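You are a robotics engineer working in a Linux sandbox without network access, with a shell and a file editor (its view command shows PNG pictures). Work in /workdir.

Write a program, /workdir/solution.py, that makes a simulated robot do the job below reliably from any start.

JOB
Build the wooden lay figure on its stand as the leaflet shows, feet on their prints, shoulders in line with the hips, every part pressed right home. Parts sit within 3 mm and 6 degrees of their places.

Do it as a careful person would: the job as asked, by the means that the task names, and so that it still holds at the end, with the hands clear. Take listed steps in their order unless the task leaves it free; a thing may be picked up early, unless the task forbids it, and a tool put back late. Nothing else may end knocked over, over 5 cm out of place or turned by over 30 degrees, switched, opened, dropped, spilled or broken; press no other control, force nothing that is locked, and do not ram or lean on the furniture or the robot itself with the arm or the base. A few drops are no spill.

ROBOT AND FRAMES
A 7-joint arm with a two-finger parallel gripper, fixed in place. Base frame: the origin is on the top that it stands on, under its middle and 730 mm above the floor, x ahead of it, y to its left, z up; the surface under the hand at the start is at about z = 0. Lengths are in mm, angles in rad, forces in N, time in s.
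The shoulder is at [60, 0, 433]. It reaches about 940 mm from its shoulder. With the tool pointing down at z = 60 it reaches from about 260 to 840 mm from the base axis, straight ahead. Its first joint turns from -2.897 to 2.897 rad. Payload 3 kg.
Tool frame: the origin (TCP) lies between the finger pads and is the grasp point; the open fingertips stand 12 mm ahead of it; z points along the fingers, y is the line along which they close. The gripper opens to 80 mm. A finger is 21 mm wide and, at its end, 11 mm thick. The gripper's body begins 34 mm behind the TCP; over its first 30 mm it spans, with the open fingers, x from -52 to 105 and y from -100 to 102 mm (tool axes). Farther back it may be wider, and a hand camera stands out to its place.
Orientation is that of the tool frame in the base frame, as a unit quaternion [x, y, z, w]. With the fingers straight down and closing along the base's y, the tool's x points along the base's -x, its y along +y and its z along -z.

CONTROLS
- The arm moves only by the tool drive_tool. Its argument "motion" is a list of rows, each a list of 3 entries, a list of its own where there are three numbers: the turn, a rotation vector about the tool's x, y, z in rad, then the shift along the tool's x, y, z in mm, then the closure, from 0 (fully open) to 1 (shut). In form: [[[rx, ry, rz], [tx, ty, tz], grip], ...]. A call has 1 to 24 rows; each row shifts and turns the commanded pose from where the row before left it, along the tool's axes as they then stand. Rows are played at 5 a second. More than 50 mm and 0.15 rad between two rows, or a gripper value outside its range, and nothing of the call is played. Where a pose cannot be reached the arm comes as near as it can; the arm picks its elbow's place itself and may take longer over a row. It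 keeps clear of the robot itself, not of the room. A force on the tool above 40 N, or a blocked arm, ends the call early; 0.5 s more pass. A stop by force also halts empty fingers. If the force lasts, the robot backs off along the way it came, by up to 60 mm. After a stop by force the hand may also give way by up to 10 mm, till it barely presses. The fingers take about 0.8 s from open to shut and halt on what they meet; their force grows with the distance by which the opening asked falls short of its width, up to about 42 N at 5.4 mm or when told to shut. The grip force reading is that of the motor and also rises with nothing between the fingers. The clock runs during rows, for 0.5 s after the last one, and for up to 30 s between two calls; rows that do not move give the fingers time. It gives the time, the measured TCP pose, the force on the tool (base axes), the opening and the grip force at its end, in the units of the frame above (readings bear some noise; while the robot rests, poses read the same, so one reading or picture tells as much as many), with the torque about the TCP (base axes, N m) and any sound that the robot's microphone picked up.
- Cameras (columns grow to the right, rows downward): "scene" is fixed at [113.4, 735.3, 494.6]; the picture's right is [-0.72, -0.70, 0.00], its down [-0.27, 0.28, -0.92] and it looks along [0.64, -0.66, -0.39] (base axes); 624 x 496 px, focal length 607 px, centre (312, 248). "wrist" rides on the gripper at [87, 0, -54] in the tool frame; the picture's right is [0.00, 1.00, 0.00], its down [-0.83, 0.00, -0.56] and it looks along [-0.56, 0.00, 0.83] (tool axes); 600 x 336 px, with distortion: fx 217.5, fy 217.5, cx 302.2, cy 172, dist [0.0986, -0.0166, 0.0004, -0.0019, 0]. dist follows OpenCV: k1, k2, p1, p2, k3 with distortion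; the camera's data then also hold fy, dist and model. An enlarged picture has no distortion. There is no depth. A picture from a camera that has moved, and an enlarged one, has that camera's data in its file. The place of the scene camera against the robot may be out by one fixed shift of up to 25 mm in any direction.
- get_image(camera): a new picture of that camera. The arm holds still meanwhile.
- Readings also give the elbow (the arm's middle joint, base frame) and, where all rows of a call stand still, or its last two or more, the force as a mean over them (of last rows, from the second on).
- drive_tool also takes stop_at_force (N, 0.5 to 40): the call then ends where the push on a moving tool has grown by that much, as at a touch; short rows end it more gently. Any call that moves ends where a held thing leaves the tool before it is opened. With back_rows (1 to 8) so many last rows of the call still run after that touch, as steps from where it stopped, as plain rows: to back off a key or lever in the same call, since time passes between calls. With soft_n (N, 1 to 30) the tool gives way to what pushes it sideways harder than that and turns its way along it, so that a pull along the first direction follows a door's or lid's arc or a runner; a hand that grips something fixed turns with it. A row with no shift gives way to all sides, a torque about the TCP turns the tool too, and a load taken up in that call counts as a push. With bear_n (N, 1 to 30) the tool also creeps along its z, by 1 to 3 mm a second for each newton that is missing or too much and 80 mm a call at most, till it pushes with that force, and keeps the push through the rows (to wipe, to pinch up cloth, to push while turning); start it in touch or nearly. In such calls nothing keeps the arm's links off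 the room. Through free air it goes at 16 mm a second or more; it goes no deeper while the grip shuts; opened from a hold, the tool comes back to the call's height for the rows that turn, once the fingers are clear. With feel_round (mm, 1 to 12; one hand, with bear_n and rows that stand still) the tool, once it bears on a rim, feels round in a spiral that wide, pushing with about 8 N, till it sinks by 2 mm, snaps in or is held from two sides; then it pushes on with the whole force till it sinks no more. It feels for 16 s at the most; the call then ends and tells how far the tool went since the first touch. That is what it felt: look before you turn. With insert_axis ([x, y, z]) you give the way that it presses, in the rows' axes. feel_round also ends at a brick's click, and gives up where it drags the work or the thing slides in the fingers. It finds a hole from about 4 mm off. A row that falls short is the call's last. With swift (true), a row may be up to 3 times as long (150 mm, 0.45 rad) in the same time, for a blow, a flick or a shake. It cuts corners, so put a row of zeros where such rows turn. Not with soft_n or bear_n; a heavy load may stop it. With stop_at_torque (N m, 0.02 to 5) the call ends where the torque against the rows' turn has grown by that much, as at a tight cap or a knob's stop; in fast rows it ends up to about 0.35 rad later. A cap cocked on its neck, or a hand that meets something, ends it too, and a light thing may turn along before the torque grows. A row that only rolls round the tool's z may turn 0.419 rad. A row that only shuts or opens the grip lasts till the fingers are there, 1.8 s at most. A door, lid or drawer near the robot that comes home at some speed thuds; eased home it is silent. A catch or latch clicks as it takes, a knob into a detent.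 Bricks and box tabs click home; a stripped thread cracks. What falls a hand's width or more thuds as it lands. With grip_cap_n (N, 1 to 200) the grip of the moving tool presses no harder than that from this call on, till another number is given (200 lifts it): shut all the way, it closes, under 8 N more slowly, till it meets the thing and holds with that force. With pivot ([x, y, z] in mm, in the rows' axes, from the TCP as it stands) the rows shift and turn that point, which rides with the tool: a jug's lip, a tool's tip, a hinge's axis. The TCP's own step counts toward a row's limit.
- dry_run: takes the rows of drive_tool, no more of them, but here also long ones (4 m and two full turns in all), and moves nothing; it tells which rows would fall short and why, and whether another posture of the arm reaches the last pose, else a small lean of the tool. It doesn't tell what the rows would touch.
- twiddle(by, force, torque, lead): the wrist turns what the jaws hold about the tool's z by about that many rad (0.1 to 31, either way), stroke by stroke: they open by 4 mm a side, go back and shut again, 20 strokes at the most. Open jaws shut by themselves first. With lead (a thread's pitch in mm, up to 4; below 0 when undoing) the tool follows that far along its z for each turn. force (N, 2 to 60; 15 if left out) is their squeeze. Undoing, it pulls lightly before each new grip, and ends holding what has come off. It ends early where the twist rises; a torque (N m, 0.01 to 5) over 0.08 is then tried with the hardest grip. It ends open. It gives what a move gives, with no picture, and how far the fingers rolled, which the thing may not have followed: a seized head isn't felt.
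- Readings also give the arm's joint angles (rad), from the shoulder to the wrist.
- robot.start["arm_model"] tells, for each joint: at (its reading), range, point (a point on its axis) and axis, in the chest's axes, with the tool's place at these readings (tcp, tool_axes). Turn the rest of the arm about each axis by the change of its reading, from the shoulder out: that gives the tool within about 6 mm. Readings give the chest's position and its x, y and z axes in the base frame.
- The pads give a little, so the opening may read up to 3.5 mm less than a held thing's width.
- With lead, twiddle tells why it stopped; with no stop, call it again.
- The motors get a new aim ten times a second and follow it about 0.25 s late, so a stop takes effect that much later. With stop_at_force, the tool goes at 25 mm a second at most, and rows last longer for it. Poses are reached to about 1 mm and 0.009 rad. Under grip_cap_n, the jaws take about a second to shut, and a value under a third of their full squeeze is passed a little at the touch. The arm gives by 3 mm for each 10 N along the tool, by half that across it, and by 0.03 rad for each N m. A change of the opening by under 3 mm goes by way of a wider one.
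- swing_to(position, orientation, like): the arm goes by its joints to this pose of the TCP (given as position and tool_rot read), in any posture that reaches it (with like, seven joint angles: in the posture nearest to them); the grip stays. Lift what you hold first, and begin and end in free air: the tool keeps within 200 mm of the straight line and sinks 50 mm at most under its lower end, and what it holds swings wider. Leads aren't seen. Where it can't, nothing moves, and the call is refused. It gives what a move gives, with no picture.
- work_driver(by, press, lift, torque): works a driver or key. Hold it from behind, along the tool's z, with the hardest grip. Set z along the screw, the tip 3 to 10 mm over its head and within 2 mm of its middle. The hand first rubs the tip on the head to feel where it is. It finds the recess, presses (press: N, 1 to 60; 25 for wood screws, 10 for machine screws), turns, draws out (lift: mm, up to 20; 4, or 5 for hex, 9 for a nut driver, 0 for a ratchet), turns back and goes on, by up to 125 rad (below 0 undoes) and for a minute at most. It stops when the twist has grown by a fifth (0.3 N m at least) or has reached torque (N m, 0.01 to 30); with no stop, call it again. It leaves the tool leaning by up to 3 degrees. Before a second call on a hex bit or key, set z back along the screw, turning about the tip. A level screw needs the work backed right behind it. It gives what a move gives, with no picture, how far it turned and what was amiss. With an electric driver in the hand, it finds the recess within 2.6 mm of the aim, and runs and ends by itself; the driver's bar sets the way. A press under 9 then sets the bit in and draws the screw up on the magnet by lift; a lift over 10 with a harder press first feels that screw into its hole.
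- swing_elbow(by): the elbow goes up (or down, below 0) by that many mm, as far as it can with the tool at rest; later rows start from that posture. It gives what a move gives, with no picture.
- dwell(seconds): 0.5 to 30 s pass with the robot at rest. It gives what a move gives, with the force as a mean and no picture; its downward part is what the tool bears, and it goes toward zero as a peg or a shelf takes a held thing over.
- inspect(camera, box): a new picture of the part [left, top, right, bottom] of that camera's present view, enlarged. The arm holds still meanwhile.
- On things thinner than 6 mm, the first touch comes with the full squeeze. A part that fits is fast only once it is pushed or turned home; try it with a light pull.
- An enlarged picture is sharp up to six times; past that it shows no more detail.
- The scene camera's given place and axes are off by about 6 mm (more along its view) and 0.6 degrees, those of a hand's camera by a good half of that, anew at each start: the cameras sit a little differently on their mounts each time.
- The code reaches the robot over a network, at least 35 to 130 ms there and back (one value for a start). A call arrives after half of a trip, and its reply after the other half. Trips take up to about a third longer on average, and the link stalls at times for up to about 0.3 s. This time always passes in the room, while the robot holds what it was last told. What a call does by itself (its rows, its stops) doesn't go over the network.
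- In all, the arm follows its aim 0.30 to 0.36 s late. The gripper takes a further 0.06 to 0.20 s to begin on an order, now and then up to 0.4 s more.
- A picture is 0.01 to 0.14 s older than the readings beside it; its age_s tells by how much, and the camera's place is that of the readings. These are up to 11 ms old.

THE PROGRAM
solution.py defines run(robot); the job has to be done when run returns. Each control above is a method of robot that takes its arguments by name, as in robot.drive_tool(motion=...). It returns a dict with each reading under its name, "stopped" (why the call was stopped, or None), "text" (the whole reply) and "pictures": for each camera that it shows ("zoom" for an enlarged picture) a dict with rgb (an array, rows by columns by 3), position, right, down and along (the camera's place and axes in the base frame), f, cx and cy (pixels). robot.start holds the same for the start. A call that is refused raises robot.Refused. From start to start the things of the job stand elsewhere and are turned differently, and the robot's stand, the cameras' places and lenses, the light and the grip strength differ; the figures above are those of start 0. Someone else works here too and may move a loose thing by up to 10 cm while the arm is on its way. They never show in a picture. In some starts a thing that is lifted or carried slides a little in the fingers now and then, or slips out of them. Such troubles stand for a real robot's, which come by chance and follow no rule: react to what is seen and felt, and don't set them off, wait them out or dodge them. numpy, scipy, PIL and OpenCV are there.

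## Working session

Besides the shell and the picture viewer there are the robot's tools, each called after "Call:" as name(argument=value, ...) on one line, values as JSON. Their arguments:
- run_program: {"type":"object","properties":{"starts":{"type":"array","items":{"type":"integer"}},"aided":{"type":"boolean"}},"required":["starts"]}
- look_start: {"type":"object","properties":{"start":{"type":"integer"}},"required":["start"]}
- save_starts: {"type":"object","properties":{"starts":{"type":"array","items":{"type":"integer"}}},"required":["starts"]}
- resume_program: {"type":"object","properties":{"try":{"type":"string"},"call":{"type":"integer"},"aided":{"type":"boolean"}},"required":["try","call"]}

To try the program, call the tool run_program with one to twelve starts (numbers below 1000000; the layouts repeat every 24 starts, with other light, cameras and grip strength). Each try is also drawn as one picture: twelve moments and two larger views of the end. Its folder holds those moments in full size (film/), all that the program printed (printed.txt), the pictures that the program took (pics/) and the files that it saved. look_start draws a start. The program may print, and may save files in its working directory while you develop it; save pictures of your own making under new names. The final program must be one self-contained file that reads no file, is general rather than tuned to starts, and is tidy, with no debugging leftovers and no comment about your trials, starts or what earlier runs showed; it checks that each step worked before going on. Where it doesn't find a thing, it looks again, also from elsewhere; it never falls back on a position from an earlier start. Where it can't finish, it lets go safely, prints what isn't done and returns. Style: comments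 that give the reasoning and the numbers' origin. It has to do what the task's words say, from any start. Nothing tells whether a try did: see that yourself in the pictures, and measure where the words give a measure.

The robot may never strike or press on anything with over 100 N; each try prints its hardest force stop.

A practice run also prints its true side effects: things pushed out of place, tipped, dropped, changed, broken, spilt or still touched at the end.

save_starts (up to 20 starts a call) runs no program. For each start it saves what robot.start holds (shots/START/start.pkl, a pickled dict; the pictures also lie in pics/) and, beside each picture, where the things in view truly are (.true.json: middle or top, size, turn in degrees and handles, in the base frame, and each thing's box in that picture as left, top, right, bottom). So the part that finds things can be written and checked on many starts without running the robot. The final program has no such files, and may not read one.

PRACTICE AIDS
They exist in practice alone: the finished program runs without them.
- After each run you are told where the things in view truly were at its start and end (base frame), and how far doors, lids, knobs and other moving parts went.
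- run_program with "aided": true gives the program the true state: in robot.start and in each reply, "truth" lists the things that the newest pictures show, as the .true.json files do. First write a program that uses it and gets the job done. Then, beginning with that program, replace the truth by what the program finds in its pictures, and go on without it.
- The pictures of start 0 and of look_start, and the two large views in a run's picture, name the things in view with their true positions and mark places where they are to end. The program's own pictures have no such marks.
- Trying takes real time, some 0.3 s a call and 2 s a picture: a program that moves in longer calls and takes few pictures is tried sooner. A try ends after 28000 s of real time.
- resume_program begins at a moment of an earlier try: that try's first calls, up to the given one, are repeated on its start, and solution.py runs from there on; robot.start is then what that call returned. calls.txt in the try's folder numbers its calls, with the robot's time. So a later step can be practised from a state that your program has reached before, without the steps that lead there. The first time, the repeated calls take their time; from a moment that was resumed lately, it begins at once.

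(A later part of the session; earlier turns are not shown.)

```bash
cd /workdir; wc -l src/*; cat src/a_geom.py src/b_shapes.py
```

```text
   221 src/a_geom.py
   148 src/b_shapes.py
   182 src/c_fit.py
   193 src/d_robot.py
   172 src/e_space.py
    81 src/f_find.py
   217 src/g_parts.py
   275 src/h_world.py
   185 src/i_plan.py
   225 src/j_job.py
  1899 total
import heapq
import itertools
from copy import copy
from functools import cache, cached_property

import cv2
import numpy as np
from scipy import ndimage
from scipy.optimize import linear_sum_assignment
from scipy.spatial import ConvexHull, cKDTree
from scipy.spatial.transform import Rotation

# ---------------------------------------------------------------------------
# Poses: 4 x 4 matrices, mm and rad.
# ---------------------------------------------------------------------------
EX, EY, EZ = np.eye(3)


def pose(rot=np.eye(3), at=(0, 0, 0)):
    m = np.zeros((*np.shape(rot)[:-2], 4, 4))
    m[..., :3, :3], m[..., :3, 3], m[..., 3, 3] = rot, at, 1
    return m


def shift(x, y, z):
    return pose(at=(x, y, z))


def turn(vector):
    return pose(Rotation.from_rotvec(vector).as_matrix())


def rotvec(rot):
    """For turns of less than half a round."""
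    sine = (rot[..., [2, 0, 1], [1, 2, 0]] - rot[..., [1, 2, 0], [2, 0, 1]]) / 2
    cosine = (rot[..., 0, 0] + rot[..., 1, 1] + rot[..., 2, 2] - 1) / 2
    return unit(sine) * np.arctan2(norm(sine), cosine)[..., None]


def inv(m):
    return np.linalg.inv(m)


def apply(m, points):
    return np.asarray(points) @ m[:3, :3].T + m[:3, 3]


def norm(v):
    return np.sqrt(np.einsum("...i,...i", v, v))


def unit(v):
    return v / (norm(v)[..., None] + 1e-12)


def step(six):
    """The pose for a small shift (first three) and turn (last three)."""
    return shift(*six[:3]) @ turn(six[3:])


def unstep(m):
    return np.r_[m[:3, 3], rotvec(m)]


def angle_between(a, b):
    return np.arccos(np.clip(unit(a) @ unit(b), -1, 1))


def swing(a, b):
    """The shortest turn that takes direction a to direction b."""
    axis = np.cross(a, b)
    return turn(unit(axis if norm(axis) > 1e-9 else np.cross(a, [.6, .8, 0])) * angle_between(a, b))


def heading(m):
    return np.arctan2(m[1, 0], m[0, 0])


def levelled(m):
    return shift(*m[:3, 3]) @ turn(heading(m) * EZ)


def circle(n):
    return np.arange(n) * 2 * np.pi / n


def grid(*ranges):
    return np.stack(np.meshgrid(*ranges, indexing="ij"), -1).reshape(-1, len(ranges))


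# ---------------------------------------------------------------------------
# Shapes: stacks of convex rings ("lofts"), with their edges ready to be
# compared with pictures.
# ---------------------------------------------------------------------------
LIGHT, DARK, STEEL, MARK = range(4)  # pale wood, stained wood, metal, flat paint or hole
SIDES = 24


def lathe(profile, stuff, where=np.eye(4)):
    """Rings round z from rows of (z, radius) or (z, x radius, y radius)."""
    a = circle(SIDES)
    rings = [np.c_[row[1] * np.cos(a), row[-1] * np.sin(a), np.full(SIDES, row[0])] for row in profile]
    return apply(where, rings), stuff


def prism(outline, z0, z1, stuff, where=np.eye(4)):
    return apply(where, [np.c_[outline, np.full(len(outline), z)] for z in (z0, z1)]), stuff


def box(low, high, stuff=STEEL, where=np.eye(4)):
    corners = [(low[0], low[1]), (high[0], low[1]), (high[0], high[1]), (low[0], high[1])]
    return prism(corners, low[2], high[2], stuff, where)


def ball(centre, radius, stuff):
    a = np.radians([-80, -60, -40, -20, 0, 20, 40, 60, 80])
    return lathe(np.c_[radius * np.sin(a), radius * np.cos(a)], stuff, shift(*centre))


def thin(points, gap):
    """One point for each cube of that size."""
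    return points[np.unique(np.floor(points / gap) @ [1, 4096, 4096 ** 2], return_index=True)[1]]


def surface(rings, gap):
    """Points all over a loft, at most `gap` mm apart."""
    grid = np.concatenate([0 * rings[:1] + rings[0].mean(0), rings, 0 * rings[:1] + rings[-1].mean(0)])
    grid = np.concatenate([grid, grid[:, :1]], 1)
    for _ in range(2):
        grid = np.concatenate([np.linspace(a, b, int(norm(b - a).max() / gap) + 2)
                               for a, b in zip(grid[:-1], grid[1:])]).swapaxes(0, 1)
    return grid.reshape(-1, 3)


class Shape:
    """Edge samples (every `gap` mm), convex blocks and points on the skin of a list of lofts."""

    def __init__(self, lofts, gap=0.8):
        samples, self.lofts, self.planes, self.blocks = [], lofts, [], []
        for rings, stuff in lofts:
            after = np.roll(rings, -1, 1)
            faces = unit(np.cross(after[1:] - rings[:-1], rings[1:] - after[:-1]))
            caps = unit(np.cross(rings, after).sum(1))
            walls = np.concatenate([-caps[:1, None] + 0 * rings[:1], faces, caps[-1:, None] + 0 * rings[:1]])
            for edges in ((rings, after, walls[:-1], walls[1:]),
                          (rings[:-1], rings[1:], np.roll(faces, 1, 1), faces)):
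                a, b, left, right = (e.reshape(-1, 3) for e in edges)
                count = np.maximum(1, np.round(norm(b - a) / gap)).astype(int)
                k = np.repeat(np.arange(len(a)), count)
                part = (np.arange(len(k)) - (np.cumsum(count) - count)[k] + 0.5) / count[k]
                samples.append(np.c_[a[k] + part[:, None] * (b - a)[k], unit(b - a)[k], left[k], right[k],
                                     (norm(b - a) / count)[k], np.full(len(k), stuff)])
            for i in range(len(faces) if stuff != MARK else 0):
                block = rings[i:i + 2].reshape(-1, 3)
                normals = np.r_[np.resize(faces[i], (SIDES, 3)), [-caps[i], caps[i + 1]]]
                # Outer faces are set in a little, so that a shape doesn't hide its own outline.
                inset = np.r_[np.full(SIDES, 0.12), 0.12 * (i == 0), 0.12 * (i == len(faces) - 1)]
                self.planes.append(np.c_[normals, inset - (normals @ block.T).max(1)])
                self.blocks.append((block, stuff))
        samples = np.concatenate(samples)
        self.points, self.tangents, self.left, self.right = (samples[:, i:i + 3] for i in (0, 3, 6, 9))
        self.lengths, self.stuff = samples[:, 12], samples[:, 13].astype(int)
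        self.sharp = (self.left * self.right).sum(1) < 0.75
        self.planes = np.array(self.planes, np.float32)
        self.hearts = np.array([b.mean(0) for b, _ in self.blocks])
        self.spans = np.array([norm(b - b.mean(0)).max() for b, _ in self.blocks])
        self.centre = (self.points.min(0) + self.points.max(0)) / 2
        self.radius = norm(self.points - self.centre).max()
        self.skin = thin(np.concatenate([surface(rings, 2 * gap) for rings, _ in lofts]), 2.5 * gap)

    @cached_property
    def corners(self):
        """Points on which the shape can rest."""
        return thin(self.skin[ConvexHull(self.skin).vertices], 5)

    @cached_property
    def sparse_skin(self):
        return thin(self.skin, 4)

    @cached_property
    def filling(self):
        """A 1 mm grid of the points in its wood."""
        points = grid(*map(np.arange, self.points.min(0), self.points.max(0)))
        return points[Shape([loft for loft in self.lofts if loft[1] <= DARK]).inside(points, 0.12)]

    @property
    def volume(self):
        return len(self.filling)

    @cached_property
    def core(self):
        return self.filling[np.random.default_rng(0).choice(self.volume, 100, replace=False)]

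    def hides(self, eye, points):
        """Which points lie behind or inside the shape, seen from `eye` (all in its own frame)."""
        rays = unit(points - eye)
        aside = norm(np.cross(rays[:, None], self.hearts - eye))
        i, k = np.nonzero(aside < self.spans)
        planes = self.planes[k]
        a = planes[:, :, :3] @ eye.astype(np.float32) + planes[:, :, 3]
        b = (planes[:, :, :3] @ points[i, :, None].astype(np.float32))[:, :, 0] + planes[:, :, 3]
        t = a / np.where(a == b, 1e-9, a - b)
        hit = np.where(a > b, t, 0).max(1, initial=0) < np.where(a > b, 1, t).min(1, initial=1)
        return np.bincount(i[hit], minlength=len(points)) > 0

    def inside(self, points, margin=0.0):
        """Which points lie in the shape or within about `margin` of it."""
        i, k = np.nonzero(norm(points[:, None] - self.hearts) < self.spans + margin)
        depth = (self.planes[k, :, :3] @ points[i, :, None].astype(np.float32))[:, :, 0] + self.planes[k, :, 3]
        return np.bincount(i[depth.max(1, initial=-1e9) < margin], minlength=len(points)) > 0

    def outline(self, eye, most):
        """Up to `most` visible edge samples, and for each whether it is an outline or only a crease."""
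        sight = eye - self.points
        left, right = (self.left * sight).sum(1) > 0, (self.right * sight).sum(1) > 0
        rim = left != right
        k = np.flatnonzero(rim | (self.sharp & left & right))
        seen = np.cumsum(self.lengths[k] * norm(np.cross(self.tangents[k], unit(sight[k]))))
        k = np.unique(k[np.searchsorted(seen, (np.arange(most) + 0.5) * seen[-1] / most)])
        k = k[~self.hides(eye, self.points[k])]
        return k, rim[k]


# ---------------------------------------------------------------------------
# The kit. Sizes were measured in enlarged pictures of the parts. Each part's
# origin is the mouth of its bore (an arm's: the root of its peg), z is up as
# it sits in the figure, y is the figure's front.
# ---------------------------------------------------------------------------
PIN_LENGTH = 10.0
PEG_LENGTH = 15.8
LEG_X = 14.4       # the stand's pins and the pelvis' bores, to either side of the middle
SHOULDER_X = 17.9  # the slots in the chest and in the rack, likewise
MAT_THICKNESS = 8.0
STAND_HEIGHT = 20.0


def pin(z, x=0.0):
    return lathe([(0, 2.47), (7.5, 2.47), (9, 2.03), (PIN_LENGTH, 1.2)], STEEL, shift(x, 0, z))


def oblong(a, b):
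    return np.array([(-a, -b), (a, -b), (a, b), (-a, b)])


def bore(x=0.0):
    return lathe([(-0.05, 2.8), (0, 2.8)], MARK, shift(x, 0, 0))


def slots(z):
    return [prism(oblong(4.2, 2.3), z, z + 0.05, MARK, shift(s * SHOULDER_X, 0, 0)) for s in (-1, 1)]


def limb(a, b, profile):
    """A turned piece from a to b; the profile's heights are shares of that length."""
    span = np.subtract(b, a)
    return lathe([(row[0] * norm(span), *row[1:]) for row in profile], LIGHT, shift(*a) @ swing(EZ, span))


def toe(sections):
    """The front of a foot, from rows of (y, half width, underside, top)."""
    a = circle(SIDES)
    return np.array([np.c_[w * np.sin(a), np.full(SIDES, y), (high + low + (high - low) * np.cos(a)) / 2]
                     for y, w, low, high in sections]), LIGHT


def footprint(x):
    a = np.linspace(0, np.pi, 11)
    end = 9.62 * np.c_[np.cos(a), np.sin(a)]
    return prism(np.r_[end + [x, 18.92], [x, -2.58] - end], 0, 0.05, MARK)


SHOULDER, ELBOW, WRIST, FINGERS = np.array([(19.4, 0, -2.0), (40.8, 0, -42.9), (22.9, 0, -75.6), (14.7, 0, -95.0)])
SHAPES = {name: Shape(lofts) for name, lofts in {
    "foot": [lathe([(0, 8.05), (10.8, 8.05), (13, 6.45)], LIGHT),
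             lathe([(13, 5.4), (16.4, 7.55), (20, 6.35)], LIGHT), pin(20), bore(),
             toe([(6, 6, 0.3, 11), (12, 7.95, 0.2, 10.1), (18, 8.15, 0.2, 8.3), (23, 7.5, 0.2, 6.6),
                  (27, 5, 0.5, 4.3), (28, 2.7, 0.8, 3.1)])],
    "shin": [lathe([(0, 6.5), (12, 6.8), (24, 7.9), (36, 9.05), (44, 8.85), (52, 8.1), (56, 7)], LIGHT),
             pin(56), bore()],
    "thigh": [lathe([(0, 6), (2.5, 7.35), (6, 8.1), (9.5, 7.8), (12, 6.75)], DARK), pin(64), bore(),
              lathe([(12, 7.45), (24, 9.2), (36, 10.3), (48, 11.4), (56, 11.15), (61, 9.8), (64, 7.8)], LIGHT)],
    "pelvis": [lathe([(0, 24.6, 13.4), (1.5, 26, 15.2), (10, 26.1, 16.4), (19, 22.5, 15), (26.5, 18.5, 13.2),
                      (28, 16.5, 12.3)], LIGHT), pin(28), bore(-LEG_X), bore(LEG_X)],
    "waist": [lathe([(0, 9.45), (4, 12.1), (8.5, 12.9), (13, 12.15), (17, 9.5)], DARK), pin(17), bore()],
    "chest": [lathe([(0, 15, 11), (1.5, 16.2, 12.8), (10, 19, 14.4), (23, 24, 16.9), (32, 26.7, 16.6),
                     (42, 27.4, 13.7), (44, 25.8, 12)], LIGHT), pin(44), bore(), *slots(44)],
    "neck": [lathe([(0, 7.4), (3, 7.25), (8, 6.6), (13, 6.7), (16, 6.5)], DARK), pin(16), bore()],
    "head": [lathe([(0, 5.85), (3, 8.2), (8, 10.2), (14, 11.85), (20, 12.65), (25, 11.85), (29, 10), (32, 6.85),
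                    (34, 2)], LIGHT), bore()],
    "arm": [ball(SHOULDER, 8.8, DARK), ball(ELBOW, 6.55, DARK), ball(WRIST, 4.6, DARK),
            limb(SHOULDER, ELBOW, [(0.1, 5.85), (0.35, 7.7), (0.6, 7), (0.92, 5.9)]),
            limb(ELBOW, WRIST, [(0.08, 5.3), (0.35, 6.5), (0.6, 5.65), (0.94, 4.2)]),
            limb(WRIST, FINGERS, [(0.15, 3.6, 3.6), (0.45, 3.7, 4.5), (1, 2.5, 2.5)]),
            box((-4.6, -3.35, 0), (12, 3.35, 3.7)),
            (np.array([np.c_[oblong(a, b), [z] * 4] for z, a, b in
                       ((-PEG_LENGTH, 2.8, 1.0), (-13.4, 3.85, 2), (0, 3.85, 2))]), STEEL)],
}.items()}
HEIGHT = {"foot": 20, "shin": 56, "thigh": 64, "pelvis": 28, "waist": 17, "chest": 44, "neck": 16, "head": 34}


def leaflet_steps():
    """The leaflet's steps 2 to 10: each a kind of part and its places on the stand."""
    z = 0
    for kind in ("foot", "shin", "thigh", "pelvis", "waist", "chest", "arm", "neck", "head"):
        if kind == "arm":
            yield kind, [shift(0, 0, z) @ turn(a * EZ) @ shift(SHOULDER_X, 0, 0) for a in circle(2)]
        else:
            yield kind, [shift(x, 0, z) for x in ((-LEG_X, LEG_X) if kind in ("foot", "shin", "thigh") else (0,))]
            z += HEIGHT[kind]


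STEPS = list(leaflet_steps())

# The mat with its studs and the rack for the arms is one piece, the bench. The stand sits loose in its middle; the
# origin of both is the middle of the stand's top.
MAT_LEVEL = -STAND_HEIGHT
TABLE_LEVEL = MAT_LEVEL - MAT_THICKNESS
MAT_LOW, MAT_HIGH = np.array([-310, -160]), np.array([310, 180])
RACK_TOP = shift(-190, -85, MAT_LEVEL + 109.3)
RACK_SLOTS = [RACK_TOP @ turn(a * EZ) @ shift(SHOULDER_X, 0, 0) for a in (0, np.pi)]
PRINTS = Shape([footprint(-LEG_X), footprint(LEG_X), pin(0, -LEG_X), pin(0, LEG_X)])
DISC = Shape([lathe([(MAT_LEVEL, 60), (-6, 60), (0, 54)], DARK)], gap=1.5)
MAT = Shape([box((*MAT_LOW, TABLE_LEVEL), (*MAT_HIGH, MAT_LEVEL))], gap=4)
MAT_RIM = MAT.points[MAT.points[:, 2] == MAT_LEVEL]
RACK = Shape([box(low, high, where=RACK_TOP) for low, high in (
    ((-26.2, -8, -19), (26.2, 8, 0)), ((-8, -7.5, -104.3), (8, 7.5, -19)), ((-25, -15, -109.3), (25, 15, -104.3)))],
    gap=1.2)
STUDS = Shape([lathe([(0, 2.2), (7, 2.2)], STEEL, shift(x, y, MAT_LEVEL))
               for x, y in (*itertools.product((140, 225), (105, 20, -70)), (75, -110), (-225, 30))])

# The leaflet leans back by 30 degrees; its origin is the middle of its lower edge. Its two darkest drawings
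# (middle x and z, half width and height) serve as landmarks.
LEAFLET_LEAN = turn([np.radians(30), 0, 0])
DRAWINGS = [(-150, 45, 35, 35), (150, 218, 45, 20)]
LEAFLET = Shape([box((-210, -2, 0), (210, 0, 304), where=LEAFLET_LEAN)] + [
    lathe([(0, a, b), (0.05, a, b)], MARK, LEAFLET_LEAN @ shift(x, 0, z) @ swing(EZ, EY))
    for x, z, a, b in DRAWINGS], gap=4)

# The robot's own foot plate, the drum under it and the column on it, in the base frame.
PLATE = Shape([box((-20, -131, 58), (147, 213, 100)), lathe([(0, 125), (58, 125)], STEEL),
               lathe([(100, 73, 93), (150, 70, 70), (240, 60, 60), (400, 60, 60)], STEEL, shift(60, 0, 0))], gap=3)

# ---------------------------------------------------------------------------
# The hand, in the tool frame, measured in the scene camera's pictures.
# ---------------------------------------------------------------------------
GROOVE = 2.5  # where the two V grooves of a pad cross, along z
HALF_TURN = turn([0, 0, np.pi])
# Boxes (low corner, high corner). A finger is given for y > 0, with its pad's face at y = 0.
FINGER_BOXES = np.array([((-9.8, 0, -7.5), (9.8, 15, 9.5)),     # the pad
                         ((-7, 0, 9.5), (7, 15, 12.3)),         # its tip, between the cut corners
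                         ((-10.5, 6.5, -14), (10.5, 21, -7.5)),  # the slant
                         ((-11, 10, -36), (11, 26, -14))])
PALM_BOXES = np.array([((-21, -101, -105), (21, 103, -33)),     # the body
                       ((-53, -18, -87), (-21, 18, -45)),       # the plug opposite the camera
                       ((72, -15, -88), (110, 15, -48)),        # the camera
                       ((21, -8, -98), (80, 8, -66)),           # its rod
                       ((-34, -95, -145), (34, 103, -105)),     # buttons and cable of the last link
                       ((-46, -46, -250), (46, 46, -96))])      # the last link
FINGER = Shape([box(*b) for b in FINGER_BOXES + [[-0.3], [0.3]]], gap=4)
PALM = Shape([box(*b) for b in PALM_BOXES], gap=20)
# The body touches things sooner than it looks; its bulk was measured by feel, as a box and three balls.
BULK_BOXES = np.r_[[((-33, -101, -105), (33, 103, -33))], PALM_BOXES[1:]]
BULK_CENTRES, BULK_RADII = np.array([(0, 56, -79), (0, -56, -84), (0, 0, -112)]), np.array([55.5, 54, 57])


def hand_blockers(view):
    """The parts of the hand that may hide things in a view, each with its pose."""
    fingers = [(FINGER, view.tool @ side @ shift(0, view.opening / 2, 0)) for side in (np.eye(4), HALF_TURN)]
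    return fingers + ([] if view.name == "wrist" else [(PALM, view.tool)])
```

```bash
cd /workdir; cat src/c_fit.py src/d_robot.py
```

```text
# ---------------------------------------------------------------------------
# Fitting shapes to the edges in pictures.
# ---------------------------------------------------------------------------
class View:
    """A picture without distortion, with the camera's pose and the hand's state at that moment."""

    def __init__(self, name, picture, eye, tool, opening):
        self.name, self.eye, self.tool, self.opening = name, eye, tool, opening
        self.rgb = np.asarray(picture["rgb"], np.uint8)
        self.f = picture["f"]
        self.middle = np.array([picture["cx"], picture["cy"]]) - 0.5  # pixel centres at whole numbers
        self.size = np.array(self.rgb.shape[1::-1])

    @cached_property
    def smooth(self):
        return cv2.GaussianBlur(self.rgb.astype(np.float32), (0, 0), 0.7)

    def project(self, points):
        local = apply(inv(self.eye), points)
        return self.f * local[..., :2] / np.maximum(local[..., 2:], 1) + self.middle

    def shows(self, pixels, border=0):
        return ((pixels >= border) & (pixels <= self.size - 1 - border)).all(-1)

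    def grain(self, point):
        """The size of a pixel at the point, in mm."""
        return apply(inv(self.eye), point)[2] / self.f

    def rays(self, pixels):
        flat = (np.asarray(pixels) - self.middle) / self.f
        return np.concatenate([flat, np.ones_like(flat[..., :1])], -1) @ self.eye[:3, :3].T

    def on_level(self, pixels, z):
        rays = self.rays(pixels)
        return self.eye[:3, 3] + rays * (z - self.eye[2, 3]) / np.minimum(rays[..., 2:], -1e-3)

    def draw(self, shape, where, stuffs=(LIGHT, DARK, STEEL), mask=None):
        """The shape's silhouette as a mask."""
        mask = np.zeros(self.rgb.shape[:2], np.uint8) if mask is None else mask
        blocks = [b for b, stuff in shape.blocks if stuff in stuffs]
        if blocks:
            pixels = np.clip(self.project(apply(where, np.concatenate(blocks))), -3e4, 3e4)
            for corners in np.split((pixels * 8).astype(np.int32), np.cumsum([len(b) for b in blocks])[:-1]):
                cv2.fillConvexPoly(mask, cv2.convexHull(corners), 1, shift=3)
        return mask

    def edges_across(self, pixels, normals, reach, stuff):
        """The four best edges on a line of +-reach pixels through each point: (offsets, strengths 0..1)."""
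        along = np.arange(-reach - 2, reach + 3)
        sideways = normals[:, ::-1] * [1, -1]
        colours = 0
        for aside in (-1.5, 0, 1.5):
            at = (pixels + aside * sideways)[:, None] + along[:, None] * normals[:, None]
            colours = colours + cv2.remap(self.smooth, at.astype(np.float32), None, cv2.INTER_LINEAR,
                                          borderMode=cv2.BORDER_REPLICATE) / 3
        light, warmth = colours.mean(2), colours[..., 0] - colours[..., 2]
        level = ndimage.uniform_filter1d(light, 9, axis=1)[:, 1:-1] + 25
        fall = warmth[:, :-2] - warmth[:, 2:]
        # Wood is warmer than nearly all that lies behind it, so a rise in warmth counts for less there.
        fall = np.where((stuff <= DARK)[:, None] & (fall < 0), 0.5 * fall, fall)
        slope = np.hypot(light[:, :-2] - light[:, 2:], 1.2 * fall) / level
        before, here, after = slope[:, :-2], slope[:, 1:-1], slope[:, 2:]
        peaks = np.where((here >= before) & (here > after), here, 0)
        best = np.argsort(-peaks, 1)[:, :4]
        before, here, after, peak = (np.take_along_axis(v, best, 1) for v in (before, here, after, peaks))
        between = np.clip(0.5 * (before - after) / np.minimum(before - 2 * here + after, -1e-9), -0.5, 0.5)
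        # A contrast of 8 % counts half: about that of the mat's grid lines; the parts' outlines have 30 % or more.
        return best - reach + between, peak ** 2 / (peak ** 2 + 0.08 ** 2) * np.sqrt(peak / (
            peak.max(1, keepdims=True) + 1e-9))


class Body:
    """A shape with a pose in the base frame or, when held, in the tool frame.

    `doubt` says how far the pose may be off: three shifts and three turns, in the axes `about`.
    """

    def __init__(self, shape, where, doubt=(5, 5, 5, 0.2, 0.2, 0.2), held=False, about=np.eye(4)):
        self.shape, self.pose, self.held = shape, where.copy(), held
        self.doubt, self.about, self.expected = np.array(doubt, float), about, where.copy()
        self.support, self.spread, self.seen = 0.0, self.doubt, 0

    def place_in(self, view):
        return view.tool @ self.pose if self.held else self.pose


def hidden(view, points, blockers):
    """Which points lie behind one of the blockers, each a shape with its pose."""
    eye, result = view.eye[:3, 3], np.zeros(len(points), bool)
    sight = unit(points - eye)
    for shape, place in blockers:
        if norm(np.cross(sight, apply(place, shape.centre) - eye)).min(initial=1e9) < shape.radius:
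            back = inv(place)
            result |= shape.hides(apply(back, eye), apply(back, points))
    return result


def outline_in(view, body, blockers, most=140):
    """The body's visible edge points: own coordinates, pixels, outward normals, weights and stuff."""
    where, eye = body.place_in(view), view.eye[:3, 3]
    k, rim = body.shape.outline(apply(inv(where), eye), most)
    points = apply(where, body.shape.points[k])
    pixels = view.project(points)
    keep = view.shows(pixels, 3) & ~hidden(view, points, blockers)
    k, rim, points, pixels = k[keep], rim[keep], points[keep], pixels[keep]
    tangents = unit(view.project(points + 0.1 * body.shape.tangents[k] @ where[:3, :3].T) - pixels)
    normals = tangents[:, ::-1] * [1, -1]
    outward = view.project(points + 0.1 * (body.shape.left[k] + body.shape.right[k]) @ where[:3, :3].T) - pixels
    normals *= np.where((normals * outward).sum(1) < 0, -1, 1)[:, None]
    stuff = np.where(rim, body.shape.stuff[k], MARK)
    return body.shape.points[k], pixels, normals, np.where(rim, 1.0, 0.35), stuff


def fit(bodies, views, searches, others=(), cameras=None):
    """Move the bodies till their outlines lie on edges in all the views.

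    `searches` gives, round by round, how many mm to look to either side. `others` only hide things.
    `cameras` maps a camera's name to the doubt in its own pose; the corrections found are returned.
    """
    cameras = cameras or {}
    names, first_view = list(cameras), 6 * (len(bodies) + len(cameras))
    fixes = {name: np.eye(4) for name in names}
    # Each view may also be displaced by the noise of the pose readings, about 0.1 mm.
    doubts = np.concatenate([b.doubt for b in bodies] + [cameras[n] for n in names] + [[0.12] * 2 * len(views)])
    prior = np.diag(1 / doubts ** 2)
    for search in searches:
        rows, offsets, strengths, weights, owners, grain = [], [], [], [], [], []
        for v, view in enumerate(views):
            hand = hand_blockers(view)
            for b, body in enumerate(bodies):
                blockers = hand + [(o.shape, o.place_in(view)) for o in [*bodies, *others] if o is not body]
                own, pixels, normals, weight, stuff = outline_in(view, body, blockers)
                if len(own) < 5:
                    continue
                to_camera = inv(view.eye) @ body.place_in(view)
                x = apply(to_camera, own)
                mm = x[:, 2].mean() / view.f  # mm per pixel
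                offset, strength = view.edges_across(pixels, normals, int(np.clip(search / mm, 2, 40)) + 1, stuff)
                push = np.c_[normals, -(normals * x[:, :2]).sum(1) / x[:, 2]] * (view.f * mm / x[:, 2:])
                row = np.zeros((len(own), len(doubts)))
                own_push = push @ (to_camera @ body.about)[:3, :3]
                row[:, 6 * b:6 * b + 6] = np.c_[own_push, np.cross(apply(inv(body.about), own), own_push)]
                if view.name in cameras:
                    c = 6 * (len(bodies) + names.index(view.name))
                    row[:, c:c + 6] = -np.c_[push, np.cross(x, push)]
                if not (body.held and view.name == "wrist"):
                    row[:, first_view + 2 * v:first_view + 2 * v + 2] = normals
                rows.append(row), offsets.append(offset * mm), strengths.append(strength), weights.append(weight)
                owners.append(np.full(len(own), b)), grain.append(np.full(len(own), np.hypot(0.12, 0.7 * mm)))
        if not rows:
            break
        rows, offsets, strengths, weights, owners, grain = map(
            np.concatenate, (rows, offsets, strengths, weights, owners, grain))
        so_far = np.concatenate([unstep(inv(b.expected @ b.about) @ b.pose @ b.about) for b in bodies]
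                                + [unstep(fixes[n]) for n in names] + [np.zeros(2 * len(views))])
        change = np.zeros(len(doubts))
        # Every edge near a point pulls on it; the window narrows so that the consistent ones win.
        for width in np.geomspace(0.6 * search, 0.15 * search, 8):
            width = np.maximum(width, grain)
            near = strengths * np.exp(-0.5 * ((offsets - (rows @ change)[:, None]) / width[:, None]) ** 2)
            total = near.sum(1) + 1e-9
            # Neighbouring points err together: about four of them tell as much as one.
            pull = weights * total / (total + 0.25) / (4 * width ** 2)
            info = rows.T @ (rows * pull[:, None]) + prior
            change = np.linalg.solve(info, rows.T @ (pull * (near * offsets).sum(1) / total) - prior @ so_far)
        miss = (offsets - (rows @ change)[:, None]) / (1.6 * grain[:, None])
        agree = (strengths * np.exp(-0.5 * miss ** 2)).max(1)
        spread = np.sqrt(np.diag(np.linalg.inv(info)))
        for b, body in enumerate(bodies):
            body.pose = body.pose @ body.about @ step(change[6 * b:6 * b + 6]) @ inv(body.about)
            mine = weights * (owners == b)
            body.seen, body.spread = mine.sum(), spread[6 * b:6 * b + 6]
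            body.support = (mine * agree).sum() / (mine.sum() + 5)
        for n, name in enumerate(names):
            fix = step(change[6 * (len(bodies) + n):][:6])
            fixes[name] = fixes[name] @ fix
            for view in views:
                if view.name == name:
                    view.eye = view.eye @ fix
    return fixes


# ---------------------------------------------------------------------------
# The robot: its kinematics, its moves and its cameras.
# ---------------------------------------------------------------------------
DOWN = pose(np.diag([-1.0, 1.0, -1.0]))  # fingers down, closing along y
FULLY_OPEN = 80.0
GIVE = 0.35  # mm for each N, of the arm and the figure together
TOUCH = 8.0  # N: well above the readings' noise, and too little to shift the mat


class Trouble(Exception):
    """A step did not work out; whoever catches this has to look again."""


class Kinematics:
    """The arm model of robot.start, for many postures at once."""

    def __init__(self, start):
        model, chest = start["arm_model"], pose(np.transpose(start["chest axes"]), start["chest position"])
        self.zero = np.array(model["at"])
        # The model is good to about 6 mm, so a little of each end of a joint's range is left unused.
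        self.low, self.high = (np.array(model["range"]) + [0.05, -0.05]).T
        self.points = apply(chest, model["point"])
        self.axes = unit(np.array(model["axis"]) @ chest[:3, :3].T)
        self.crosses = np.cross(np.eye(3), self.axes[:, None])
        self.tool = chest @ pose(np.transpose(model["tool_axes"]), model["tcp"])

    def forward(self, q):
        """For each posture: the tool's pose, a point on each joint's axis, and those axes."""
        moved, points, axes = np.tile(np.eye(4), (len(q), 1, 1)), [], []
        for point, axis, cross, angle in zip(self.points, self.axes, self.crosses, (q - self.zero).T[..., None, None]):
            rot = moved[:, :3, :3]
            points.append(rot @ point + moved[:, :3, 3])
            axes.append(rot @ axis)
            moved[:, :3, :3] = rot @ (np.eye(3) + np.sin(angle) * cross + (1 - np.cos(angle)) * (cross @ cross))
            moved[:, :3, 3] = points[-1] - moved[:, :3, :3] @ point
        return moved @ self.tool, np.stack(points, 1), np.stack(axes, 1)

    def guess(self, goals, twist):
        """Elbow up and facing the wrist, the last joint taking up the tool's heading."""
        wrist = goals[:, :3, 3] - 200 * goals[:, :3, 2] - self.points[0]
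        facing = np.arctan2(wrist[:, 1], wrist[:, 0])
        roll = facing - np.arctan2(goals[:, 1, 0] + goals[:, 0, 1], goals[:, 0, 0] - goals[:, 1, 1]) + np.pi - twist
        middle = (self.low[6] + self.high[6]) / 2
        q = np.tile([0, 0.4, 0, 1.9, 0, 0.9, 0], (len(goals), 1)) + np.outer(twist != 0, [0, 0, 0, 0.8, 0, -0.7, 0])
        q[:, 0], q[:, 4], q[:, 6] = facing, twist, (roll - middle + np.pi) % (2 * np.pi) - np.pi + middle
        return q

    def solve(self, goals, seed=None, twist=0.0):
        """Postures for the tool poses, and the strain of each: 0 is easy, 1 is awkward, inf is out of reach.

        They lie near the `seed` posture or, without one, have the forearm rolled by about `twist`.
        """
        goals = np.reshape(goals, (-1, 4, 4))
        twist = np.broadcast_to(twist, len(goals))
        q = self.guess(goals, twist) if seed is None else np.tile(seed, (len(goals), 1))
        for round_ in range(32):
            tools, points, axes = self.forward(q)
            # Lengths are counted in units of 300 mm, about a link, to weigh as much as angles.
            miss = np.c_[(goals - tools)[:, :3, 3] / 300, rotvec(goals[:, :3, :3] @ tools[:, :3, :3].swapaxes(1, 2))]
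            rates = np.concatenate([np.cross(axes, tools[:, None, :3, 3] - points) / 300, axes], 2)
            agility = rates.swapaxes(1, 2) @ rates
            if seed is not None and abs(miss).max() < 1e-4:
                break
            urge = (rates @ miss[..., None])[..., 0]
            rates = rates * ~((q <= self.low) & (urge < 0) | (q >= self.high) & (urge > 0))[..., None]
            # The spare joint keeps the elbow up and the forearm as asked; the last rounds only close the gap.
            wish = np.zeros_like(q)
            if seed is None and round_ < 20:
                wish[:, 2], wish[:, 4] = -0.3 * q[:, 2] * (twist == 0), 0.1 * (twist - q[:, 4])
            rest = miss - (wish[:, None] @ rates)[:, 0]
            damped = rates.swapaxes(1, 2) @ rates + 1e-3 * np.eye(6)
            change = wish + (rates @ np.linalg.solve(damped, rest[..., None]))[..., 0]
            q = np.clip(q + change * np.minimum(1, 0.35 / (abs(change).max(1, keepdims=True) + 1e-9)),
                        self.low, self.high)
        agility = np.sqrt(np.maximum(np.linalg.eigvalsh(agility)[:, 0], 0))
        to_limit = np.minimum(q - self.low, self.high - q).min(1)
        strain = np.clip(1 - agility / 0.3, 0, 1) + 0.7 * np.clip(1 - to_limit / 0.3, 0, 1) + 0.3 * abs(q[:, 2])
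        return q, np.where((norm(miss) < 0.003) & (agility > 0.06), strain, np.inf)


def camera_pose(picture):
    u, _, v = np.linalg.svd(np.c_[picture["right"], picture["down"], picture["along"]])
    return pose(u @ v, picture["position"])


class Robot:
    """The controls, with the latest readings and what is known of the cameras' true places."""

    def __init__(self, controls):
        self.controls, self.lenses = controls, controls.start["pictures"]
        self.kinematics = Kinematics(controls.start)
        self.closure, self.latched = 0.0, 0  # the latter counts the joints' snaps, less their pops
        self.read(controls.start)
        self.given_mount = inv(self.tool) @ camera_pose(self.lenses["wrist"])
        self.mount = self.given_mount
        self.scene_eye = camera_pose(self.lenses["scene"])

    def read(self, reply):
        self.tool = pose(Rotation.from_quat(reply["tool_rot"]).as_matrix(), reply["position"])
        self.q, self.opening = np.array(reply["joint angles"]), reply["grip_width"]
        self.force, self.stopped = np.array(reply["force"]), reply["stopped"]
        self.listen(reply)

    def listen(self, reply):
        sounds = " ".join(line for line in reply["text"].splitlines() if line.startswith("heard"))
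        self.latched += sounds.count("snap") - sounds.count("pop")

    def rows_to(self, goal, pace):
        """Rows for a straight move of at most `pace` mm a row. They count from the measured pose."""
        way, spin = (goal - self.tool)[:3, 3], rotvec(inv(self.tool) @ goal)
        count = int(max(norm(way) / pace, norm(spin) / 0.1)) + 1
        return [[(spin / count).tolist(), (way / count @ (self.tool @ turn(spin * i / count))[:3, :3]).tolist(),
                 self.closure] for i in range(count)]

    def play(self, rows, **options):
        """Play the rows; True if they ran to their end."""
        for first in range(0, len(rows), 24):
            self.read(self.controls.drive_tool(motion=rows[first:first + 24], **options))
            if self.stopped:
                return False
        return True

    def pause(self, count=1):
        return [[[0, 0, 0], [0, 0, 0], self.closure]] * count

    def drive(self, goal, pace=20.0, **options):
        return self.play(self.rows_to(goal, pace) + self.pause(), **options)

    def feel_to(self, goal, pace=5.0):
        """A straight move among things, which stops at a touch."""
        if not self.drive(goal, pace, stop_at_force=TOUCH):
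            raise Trouble(f"a move was stopped ({self.stopped})")

    def settle(self, goal, point, within=0.35):
        """A move ends up to 1 mm off. The readings show that, so shift by what a point of the tool still lacks."""
        for _ in range(4):
            left = apply(goal, point) - apply(self.tool, point)
            if norm(left) < within:
                break
            self.feel_to(shift(*left) @ self.tool)

    def bear(self, push):
        """One step toward a downward push of that many N, giving way to what pushes from the side."""
        way = GIVE * self.force * [0.4, 0.4, 1] - [0, 0, GIVE * push]
        self.drive(shift(*np.maximum(way, -2.2)) @ self.tool, 1.2)

    def open_to(self, width):
        closure = float(np.clip(1 - width / FULLY_OPEN, 0, 1))
        if closure != self.closure:
            self.closure = closure
            self.play(self.pause(3))

    def swing(self, goal, q):
        try:
            self.read(self.controls.swing_to(position=goal[:3, 3].tolist(), like=q.tolist(),
                                             orientation=Rotation.from_matrix(goal[:3, :3]).as_quat().tolist()))
        except self.controls.Refused as refusal:
            if abs(q - self.q).max() < 0.6:
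                raise Trouble(f"the arm refused a swing ({refusal})") from refusal
            self.swing_joints((self.q + q) / 2)  # a long arc strays too far from its chord, but its halves don't
            self.swing(goal, q)
        if self.stopped:
            raise Trouble(f"a swing was stopped ({self.stopped})")

    def swing_joints(self, q):
        self.swing(self.kinematics.forward(q[None])[0][0], q)

    def eye(self, camera):
        return self.tool @ self.mount if camera == "wrist" else self.scene_eye

    def look(self, point=None, half=0.0, camera="wrist"):
        """A picture of `half` mm above and below a point or, without one, of all that the camera sees."""
        lens = self.lenses[camera]
        size = np.array(np.shape(lens["rgb"])[1::-1])
        middle, extent = size / 2, size / 2
        if point is not None:
            local = apply(inv(self.eye(camera)), point)
            flat = local[:2] / max(local[2], 1)
            k1, k2 = lens.get("dist", (0, 0))[:2]
            spread = min(flat @ flat, 2.5)  # that of the wrist picture's corners
            middle = lens["f"] * flat * (1 + k1 * spread + k2 * spread ** 2) + [lens["cx"], lens["cy"]]
            extent = extent * np.clip(half * lens["f"] / max(local[2], 1) / extent[1], 1 / 6, 1)
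            middle = np.clip(middle, extent, size - extent)
        corners = np.round(np.r_[middle - extent, middle + extent]).astype(int).tolist()
        reply = self.controls.inspect(camera=camera, box=corners)
        self.listen(reply)
        picture = reply["pictures"]["zoom"]
        if camera == "wrist":
            # The camera's axes come with more digits than the tool's.
            self.tool = pose((camera_pose(picture) @ inv(self.given_mount))[:3, :3], self.tool[:3, 3])
        return View(camera, picture, self.eye(camera), self.tool, self.opening)
```

```bash
cd /workdir; cat src/e_space.py src/f_find.py
```

```text
# ---------------------------------------------------------------------------
# Keeping clear of things.
# ---------------------------------------------------------------------------
FAR = 30.0   # clearances are not told apart beyond this
ROOMY = 14.0  # enough for a swing, which may stray some mm from the posture asked for
TIGHT = 2.5  # the least for a straight move: a part's place and the hand's are each good to about 1 mm
LINK = 66.0  # the radius of the arm's links, with half the spacing of the points that they are checked against
CRUISE = TABLE_LEVEL + 100  # swings pass over the tallest loose part (82 mm), in case one has been moved


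def box_gaps(x, y, z, boxes):
    """The distance of each point from the nearest of the boxes; 0 inside."""
    squares = 0
    for along, (low, high) in zip((x, y, z), boxes.T.astype(np.float32)):
        squares = squares + np.maximum(np.maximum(low[:, None] - along, along - high[:, None]), 0) ** 2
    return np.sqrt(squares.min(0))


def gaps_to_hand(x, y, z, opening):
    """For points in the tool frame."""
    gaps = np.minimum(box_gaps(x, abs(y) - np.float32(opening / 2), z, FINGER_BOXES), box_gaps(x, y, z, BULK_BOXES))
    for (_, middle, back), radius in zip(BULK_CENTRES.tolist(), BULK_RADII.tolist()):
        gaps = np.minimum(gaps, np.sqrt(x * x + (y - middle) ** 2 + (z - back) ** 2) - radius)
    return gaps


@cache
def hand_corners(opening):
    """The hand's outermost points, and how far it reaches round each."""
    finger = FINGER_BOXES + [0, opening / 2, 0]
    corners = np.concatenate([grid(*corners.T) for corners in (*finger, *finger * [1, -1, 1], *BULK_BOXES)])
    return np.r_[corners, BULK_CENTRES], np.r_[np.zeros(len(corners)), BULK_RADII]


def on_mat(points, margin=0.0):
    """For points in the bench's frame."""
    within = (points[..., :2] > MAT_LOW - margin) & (points[..., :2] < MAT_HIGH + margin)
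    return within[..., 0] & within[..., 1]


class Space:
    """What the robot has to keep clear of: the table, the mat and clouds of points, each with a margin."""

    def __init__(self, kinematics, bench, clouds):
        self.kinematics, self.to_bench = kinematics, inv(bench)
        points = np.concatenate([points for points, _ in clouds])
        self.columns = np.ascontiguousarray(points.T, np.float32)
        self.margins = np.concatenate([np.full(len(points), margin) for points, margin in clouds])
        self.tree, self.sparse = cKDTree(points), cKDTree(thin(points, 10))

    def plus(self, points):
        """The same with one more obstacle for the hand, too small to matter to the arm."""
        more = copy(self)
        more.columns = np.hstack([self.columns, np.float32(points.T)])
        more.margins = np.r_[self.margins, np.zeros(len(points))]
        return more

    def height(self, points):
        local = apply(self.to_bench, points)
        return local[..., 2] - np.where(on_mat(local, 1), MAT_LEVEL, TABLE_LEVEL)

    def hand_gap(self, tool, opening):
        back = inv(tool).astype(np.float32)
        x, y, z = back[:3, :3] @ self.columns + back[:3, 3:]
        # All of the hand lies within 120 mm of the tool's axis, and near the fingertips within 70 mm.
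        girth = np.where(z < 0, np.float32(120 + FAR), np.float32(70 + FAR))
        near = np.flatnonzero((z < 13 + FAR) & (x * x + y * y < girth * girth))
        gaps = gaps_to_hand(x[near], y[near], z[near], opening) - self.margins[near]
        corners, radii = hand_corners(opening)
        # Brushing the table does no harm, so it may come nearer than other things.
        return min(gaps.min(initial=FAR), (self.height(apply(tool, corners)) - radii).min() + 1.5)

    def load_gap(self, tool, load):
        """`load` is the skin of a held part in the tool frame."""
        points = apply(tool, load)
        gaps, k = self.tree.query(points, distance_upper_bound=FAR)
        return min((gaps - self.margins[np.minimum(k, len(self.margins) - 1)]).min(), self.height(points).min(), FAR)

    def link_gaps(self, q):
        """Forearm and wrist, as balls of LINK mm."""
        _, points, axes = self.kinematics.forward(q)
        elbow, wrist, last = points[:, 3], points[:, 4], points[:, 6]
        last = last + axes[:, 6] * ((wrist - last) * axes[:, 6]).sum(1, keepdims=True)
        balls = [wrist + share * (elbow - wrist) for share in (0, 0.15, 0.3, 0.45, 0.6, 0.8)]
        balls += [b + side * 65 * axes[:, 5] for b in balls[:3] for side in (-1, 1)] + [last, (wrist + last) / 2]
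        balls = np.stack(balls, 1)
        gaps = np.minimum(self.sparse.query(balls, distance_upper_bound=LINK + FAR)[0], self.height(balls))
        return np.minimum(gaps.min(1) - LINK, FAR)

    def gap(self, tool, opening, load=None):
        return min(self.hand_gap(tool, opening), FAR if load is None else self.load_gap(tool, load))

    def in_the_open(self, tool, opening, load=None, slack=0.0):
        lowest = min((apply(self.to_bench @ tool, points)[:, 2] - radii).min()
                     for points, radii in [hand_corners(opening)] + ([] if load is None else [(load, 0)]))
        return lowest > CRUISE - slack and self.gap(tool, opening, load) > ROOMY + 2 - slack

    def way_out(self, tool, q, opening, load=None, first=None):
        """The end (pose, posture) of a straight move from a tight place into the open, or None."""
        back = -tool[:3, 2]
        ways = [back, EZ, back + EZ] + [np.r_[np.cos(a), np.sin(a), up] for up in (3.5, 1.7, 0.7) for a in circle(8)]
        least = min(self.gap(tool, opening, load) - 0.5, 4)
        for way in unit(np.array(ways if first is None else [first] + ways)):
            distance = 3
            while distance < 240:
                end = shift(*way * distance) @ tool
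                gap = self.gap(end, opening, load)
                if gap < least:
                    break
                if distance > 25 and gap > ROOMY and self.in_the_open(end, opening, load):
                    postures, strain = self.kinematics.solve([shift(*way * distance / 2) @ tool, end], q)
                    if (np.isfinite(strain).all() and abs(postures - q).max() < 0.9
                            and (self.link_gaps(postures) > [4, ROOMY]).all()):
                        return end, postures[1]
                    break
                distance += np.clip(gap - least, min(distance, 7), 15)
        return None

    def can_swing(self, a, b, opening, load, least):
        # No point of the hand goes more than about 12 mm between two postures that are checked.
        count = int(abs(b - a) @ [900, 900, 500, 600, 330, 330, 130] / 12) + 2
        postures = np.linspace(a, b, count)
        if self.link_gaps(postures).min() < least:
            return False
        tools = self.kinematics.forward(postures)[0]
        if tools[:, 2, 3].min() < tools[[0, -1], 2, 3].min() - 15:
            return False  # it would sag toward the parts
        order = np.argsort(np.arange(count) % 5, kind="stable")  # a coarse pass first finds most faults
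        return all(self.gap(tool, opening, load) >= least for tool in tools[order])

    def route(self, start, end, opening, load=None):
        """Postures to swing through from one to another, as low as is clear; None if there is no way."""
        ends = np.array([start, end])
        tools = self.kinematics.forward(ends)[0]
        least = min(ROOMY - 2, min(self.gap(t, opening, load) for t in tools) - 1.5, self.link_gaps(ends).min() - 1.5)
        known = {}

        def clear(a, b):
            key = a.tobytes() + b.tobytes()
            if key not in known:
                known[key] = self.can_swing(a, b, opening, load, least)
            return known[key]

        def lifted(k, level):
            goal = shift(0, 0, max(level - tools[k, 2, 3], 0)) @ tools[k]
            return self.kinematics.solve(goal, ends[k])[0][0]  # the nearest posture will do

        if clear(start, end):
            return [end]
        levels = np.arange(tools[:, 2, 3].min() + 45, 520, 45)
        for level in levels:
            up, over = lifted(0, level), lifted(1, level)
            for stops in ([up], [over], [up, over]):
                if all(map(clear, [start] + stops, stops + [end])):
                    return stops + [end]
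        # Beside or under something: try detours through postures near the two ends, and high between them.
        chance = np.random.default_rng(0)
        firsts, lasts = [], []
        for _ in range(40):
            for found, home in ((firsts, start), (lasts, end)):
                q = home + chance.normal([0, -0.25, 0, 0, 0, 0, 0], [0.3, 0.25, 0.1, 0.35, 0.3, 0.3, 0.5])
                q = np.clip(q, self.kinematics.low, self.kinematics.high)
                if clear(home, q):
                    found.append(q)
            for a, b in [(a, b) for a in firsts[-4:] for b in lasts[-4:]]:
                high = (a + b) / 2 - [0, 0.3, 0, 0.2, 0, 0, 0]
                for stops in ([a, b], [a, high, b]):
                    if all(map(clear, stops, stops[1:])):
                        return stops + [end]
        return None


# ---------------------------------------------------------------------------
# Finding things in pictures, without knowing where they are.
# ---------------------------------------------------------------------------
FLAT = (8, 8, 0.05, 0.002, 0.002, 0.2)  # the doubt in the pose of a thing that stands on a known level
FIXED = (0.01, 0.01, 0.01, 1e-5, 1e-5, 1e-5)


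def warmth(view):
    """log(red / blue): hardly changed by shade. The table is about 0.45 above the mat, wood 0.7 or more."""
    return np.log((view.smooth[..., 0] + 8) / (view.smooth[..., 2] + 8))


def sample(view, image, points):
    """The image's values where the points show, NaN where they don't."""
    pixels = view.project(points)
    column, row = np.moveaxis(np.clip(np.round(pixels), 0, view.size - 1).astype(int), -1, 0)
    return np.where(view.shows(pixels), image[row, column], np.nan)


def ring(a, b, z, count=16):
    return np.c_[a * np.cos(circle(count)), b * np.sin(circle(count)), np.full(count, z)]


def nearest_views(views, point, count):
    usable = [v for v in views if v.shows(v.project(point), 5) and not hidden(v, point[None], hand_blockers(v))]
    return sorted(usable, key=lambda view: view.grain(point))[:count]


def best_fit(shape, starts, views, searches, doubt, others=(), **options):
    """Fit from each of the starting poses and keep the best."""
    bodies = [Body(shape, start, doubt, **options) for start in starts]
    for body in bodies:
        fit([body], views, searches, others)
    return max(bodies, key=lambda body: body.support)


def spot_stand(view, around, span):
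    """The middle of a warm disc of the stand's size with the cool mat all round it, or None."""
    places = grid(np.arange(-span, span, 7.0) + around[0], np.arange(-span, span, 7.0) + around[1], [-TABLE_LEVEL])
    image = warmth(view)
    # Quartiles, since parts or a finger may cover some of either ring.
    inside = np.percentile(sample(view, image, places[:, None] + ring(48, 48, 0)), 25, axis=1)
    outside = np.percentile(sample(view, image, places[:, None] + ring(82, 82, MAT_LEVEL)), 70, axis=1)
    rise = np.nan_to_num(inside - outside)
    likely = np.flatnonzero(rise > 0.45)
    if not len(likely):
        return None
    best = places[likely[np.argmax((rise - outside)[likely])]]  # the leaflet's discs have warmer surroundings
    return places[likely][norm(places[likely] - best) < 30].mean(0)


def slide_onto(view, bodies, span):
    """The shift across the view, of up to `span` mm, that lays the most of the bodies' outlines on edges."""
    outlines = [outline_in(view, body, hand_blockers(view))[1:3] for body in bodies]
    pixels, normals = map(np.concatenate, zip(*outlines))
    grain = view.grain(bodies[0].pose[:3, 3])
    # In red, both kinds of wood stand out from the mat. The blur lets outlines count that are 2 mm off.
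    red = cv2.GaussianBlur(np.log(view.smooth[..., 0] + 20), (0, 0), 1.5 / grain)
    slopes = np.dstack(np.gradient(red)[::-1]) / grain
    shifts = grid(*[np.arange(-span, span, 1.5)] * 2)
    at = cv2.remap(slopes, np.float32(pixels + shifts[:, None] / grain), None, cv2.INTER_NEAREST)
    return view.eye[:3, :2] @ shifts[np.argmax(np.tanh(abs((at * normals).sum(2)) / 0.08).sum(1))]


def find_leaflet(views, bench):
    """The leaflet's pose, behind the mat where its two dark drawings fit best, or None."""
    x, y, yaw = grid(np.arange(-280, 281, 8), MAT_LOW[1] - np.arange(0, 140, 7), np.arange(-0.3, 0.31, 0.04)).T
    places = bench @ turn(np.outer(yaw, EZ))
    places[:, :3, 3] = apply(bench, np.c_[x, y, np.full(len(x), TABLE_LEVEL)])
    total = 0
    for middle_x, middle_z, a, b in DRAWINGS:
        on_board = LEAFLET_LEAN @ shift(middle_x, 0, middle_z) @ swing(EZ, EY)
        rings = apply(on_board, np.r_[ring(a - 7, b - 7, 0, 10), ring(a + 7, b + 7, 0, 10)])
        points = rings @ places[:, :3, :3].swapaxes(1, 2) + places[:, None, :3, 3]
        for view in views:
            light = sample(view, np.log(view.smooth.mean(2) + 8), points)
            total = total + np.clip(np.nan_to_num(light[:, 10:] - light[:, :10]), -0.5, 0.5).mean(1)
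    board = best_fit(LEAFLET, [places[np.argmax(total)]], views, (10, 5, 3), FLAT)
    return board.pose if board.support > 0.35 else None
```

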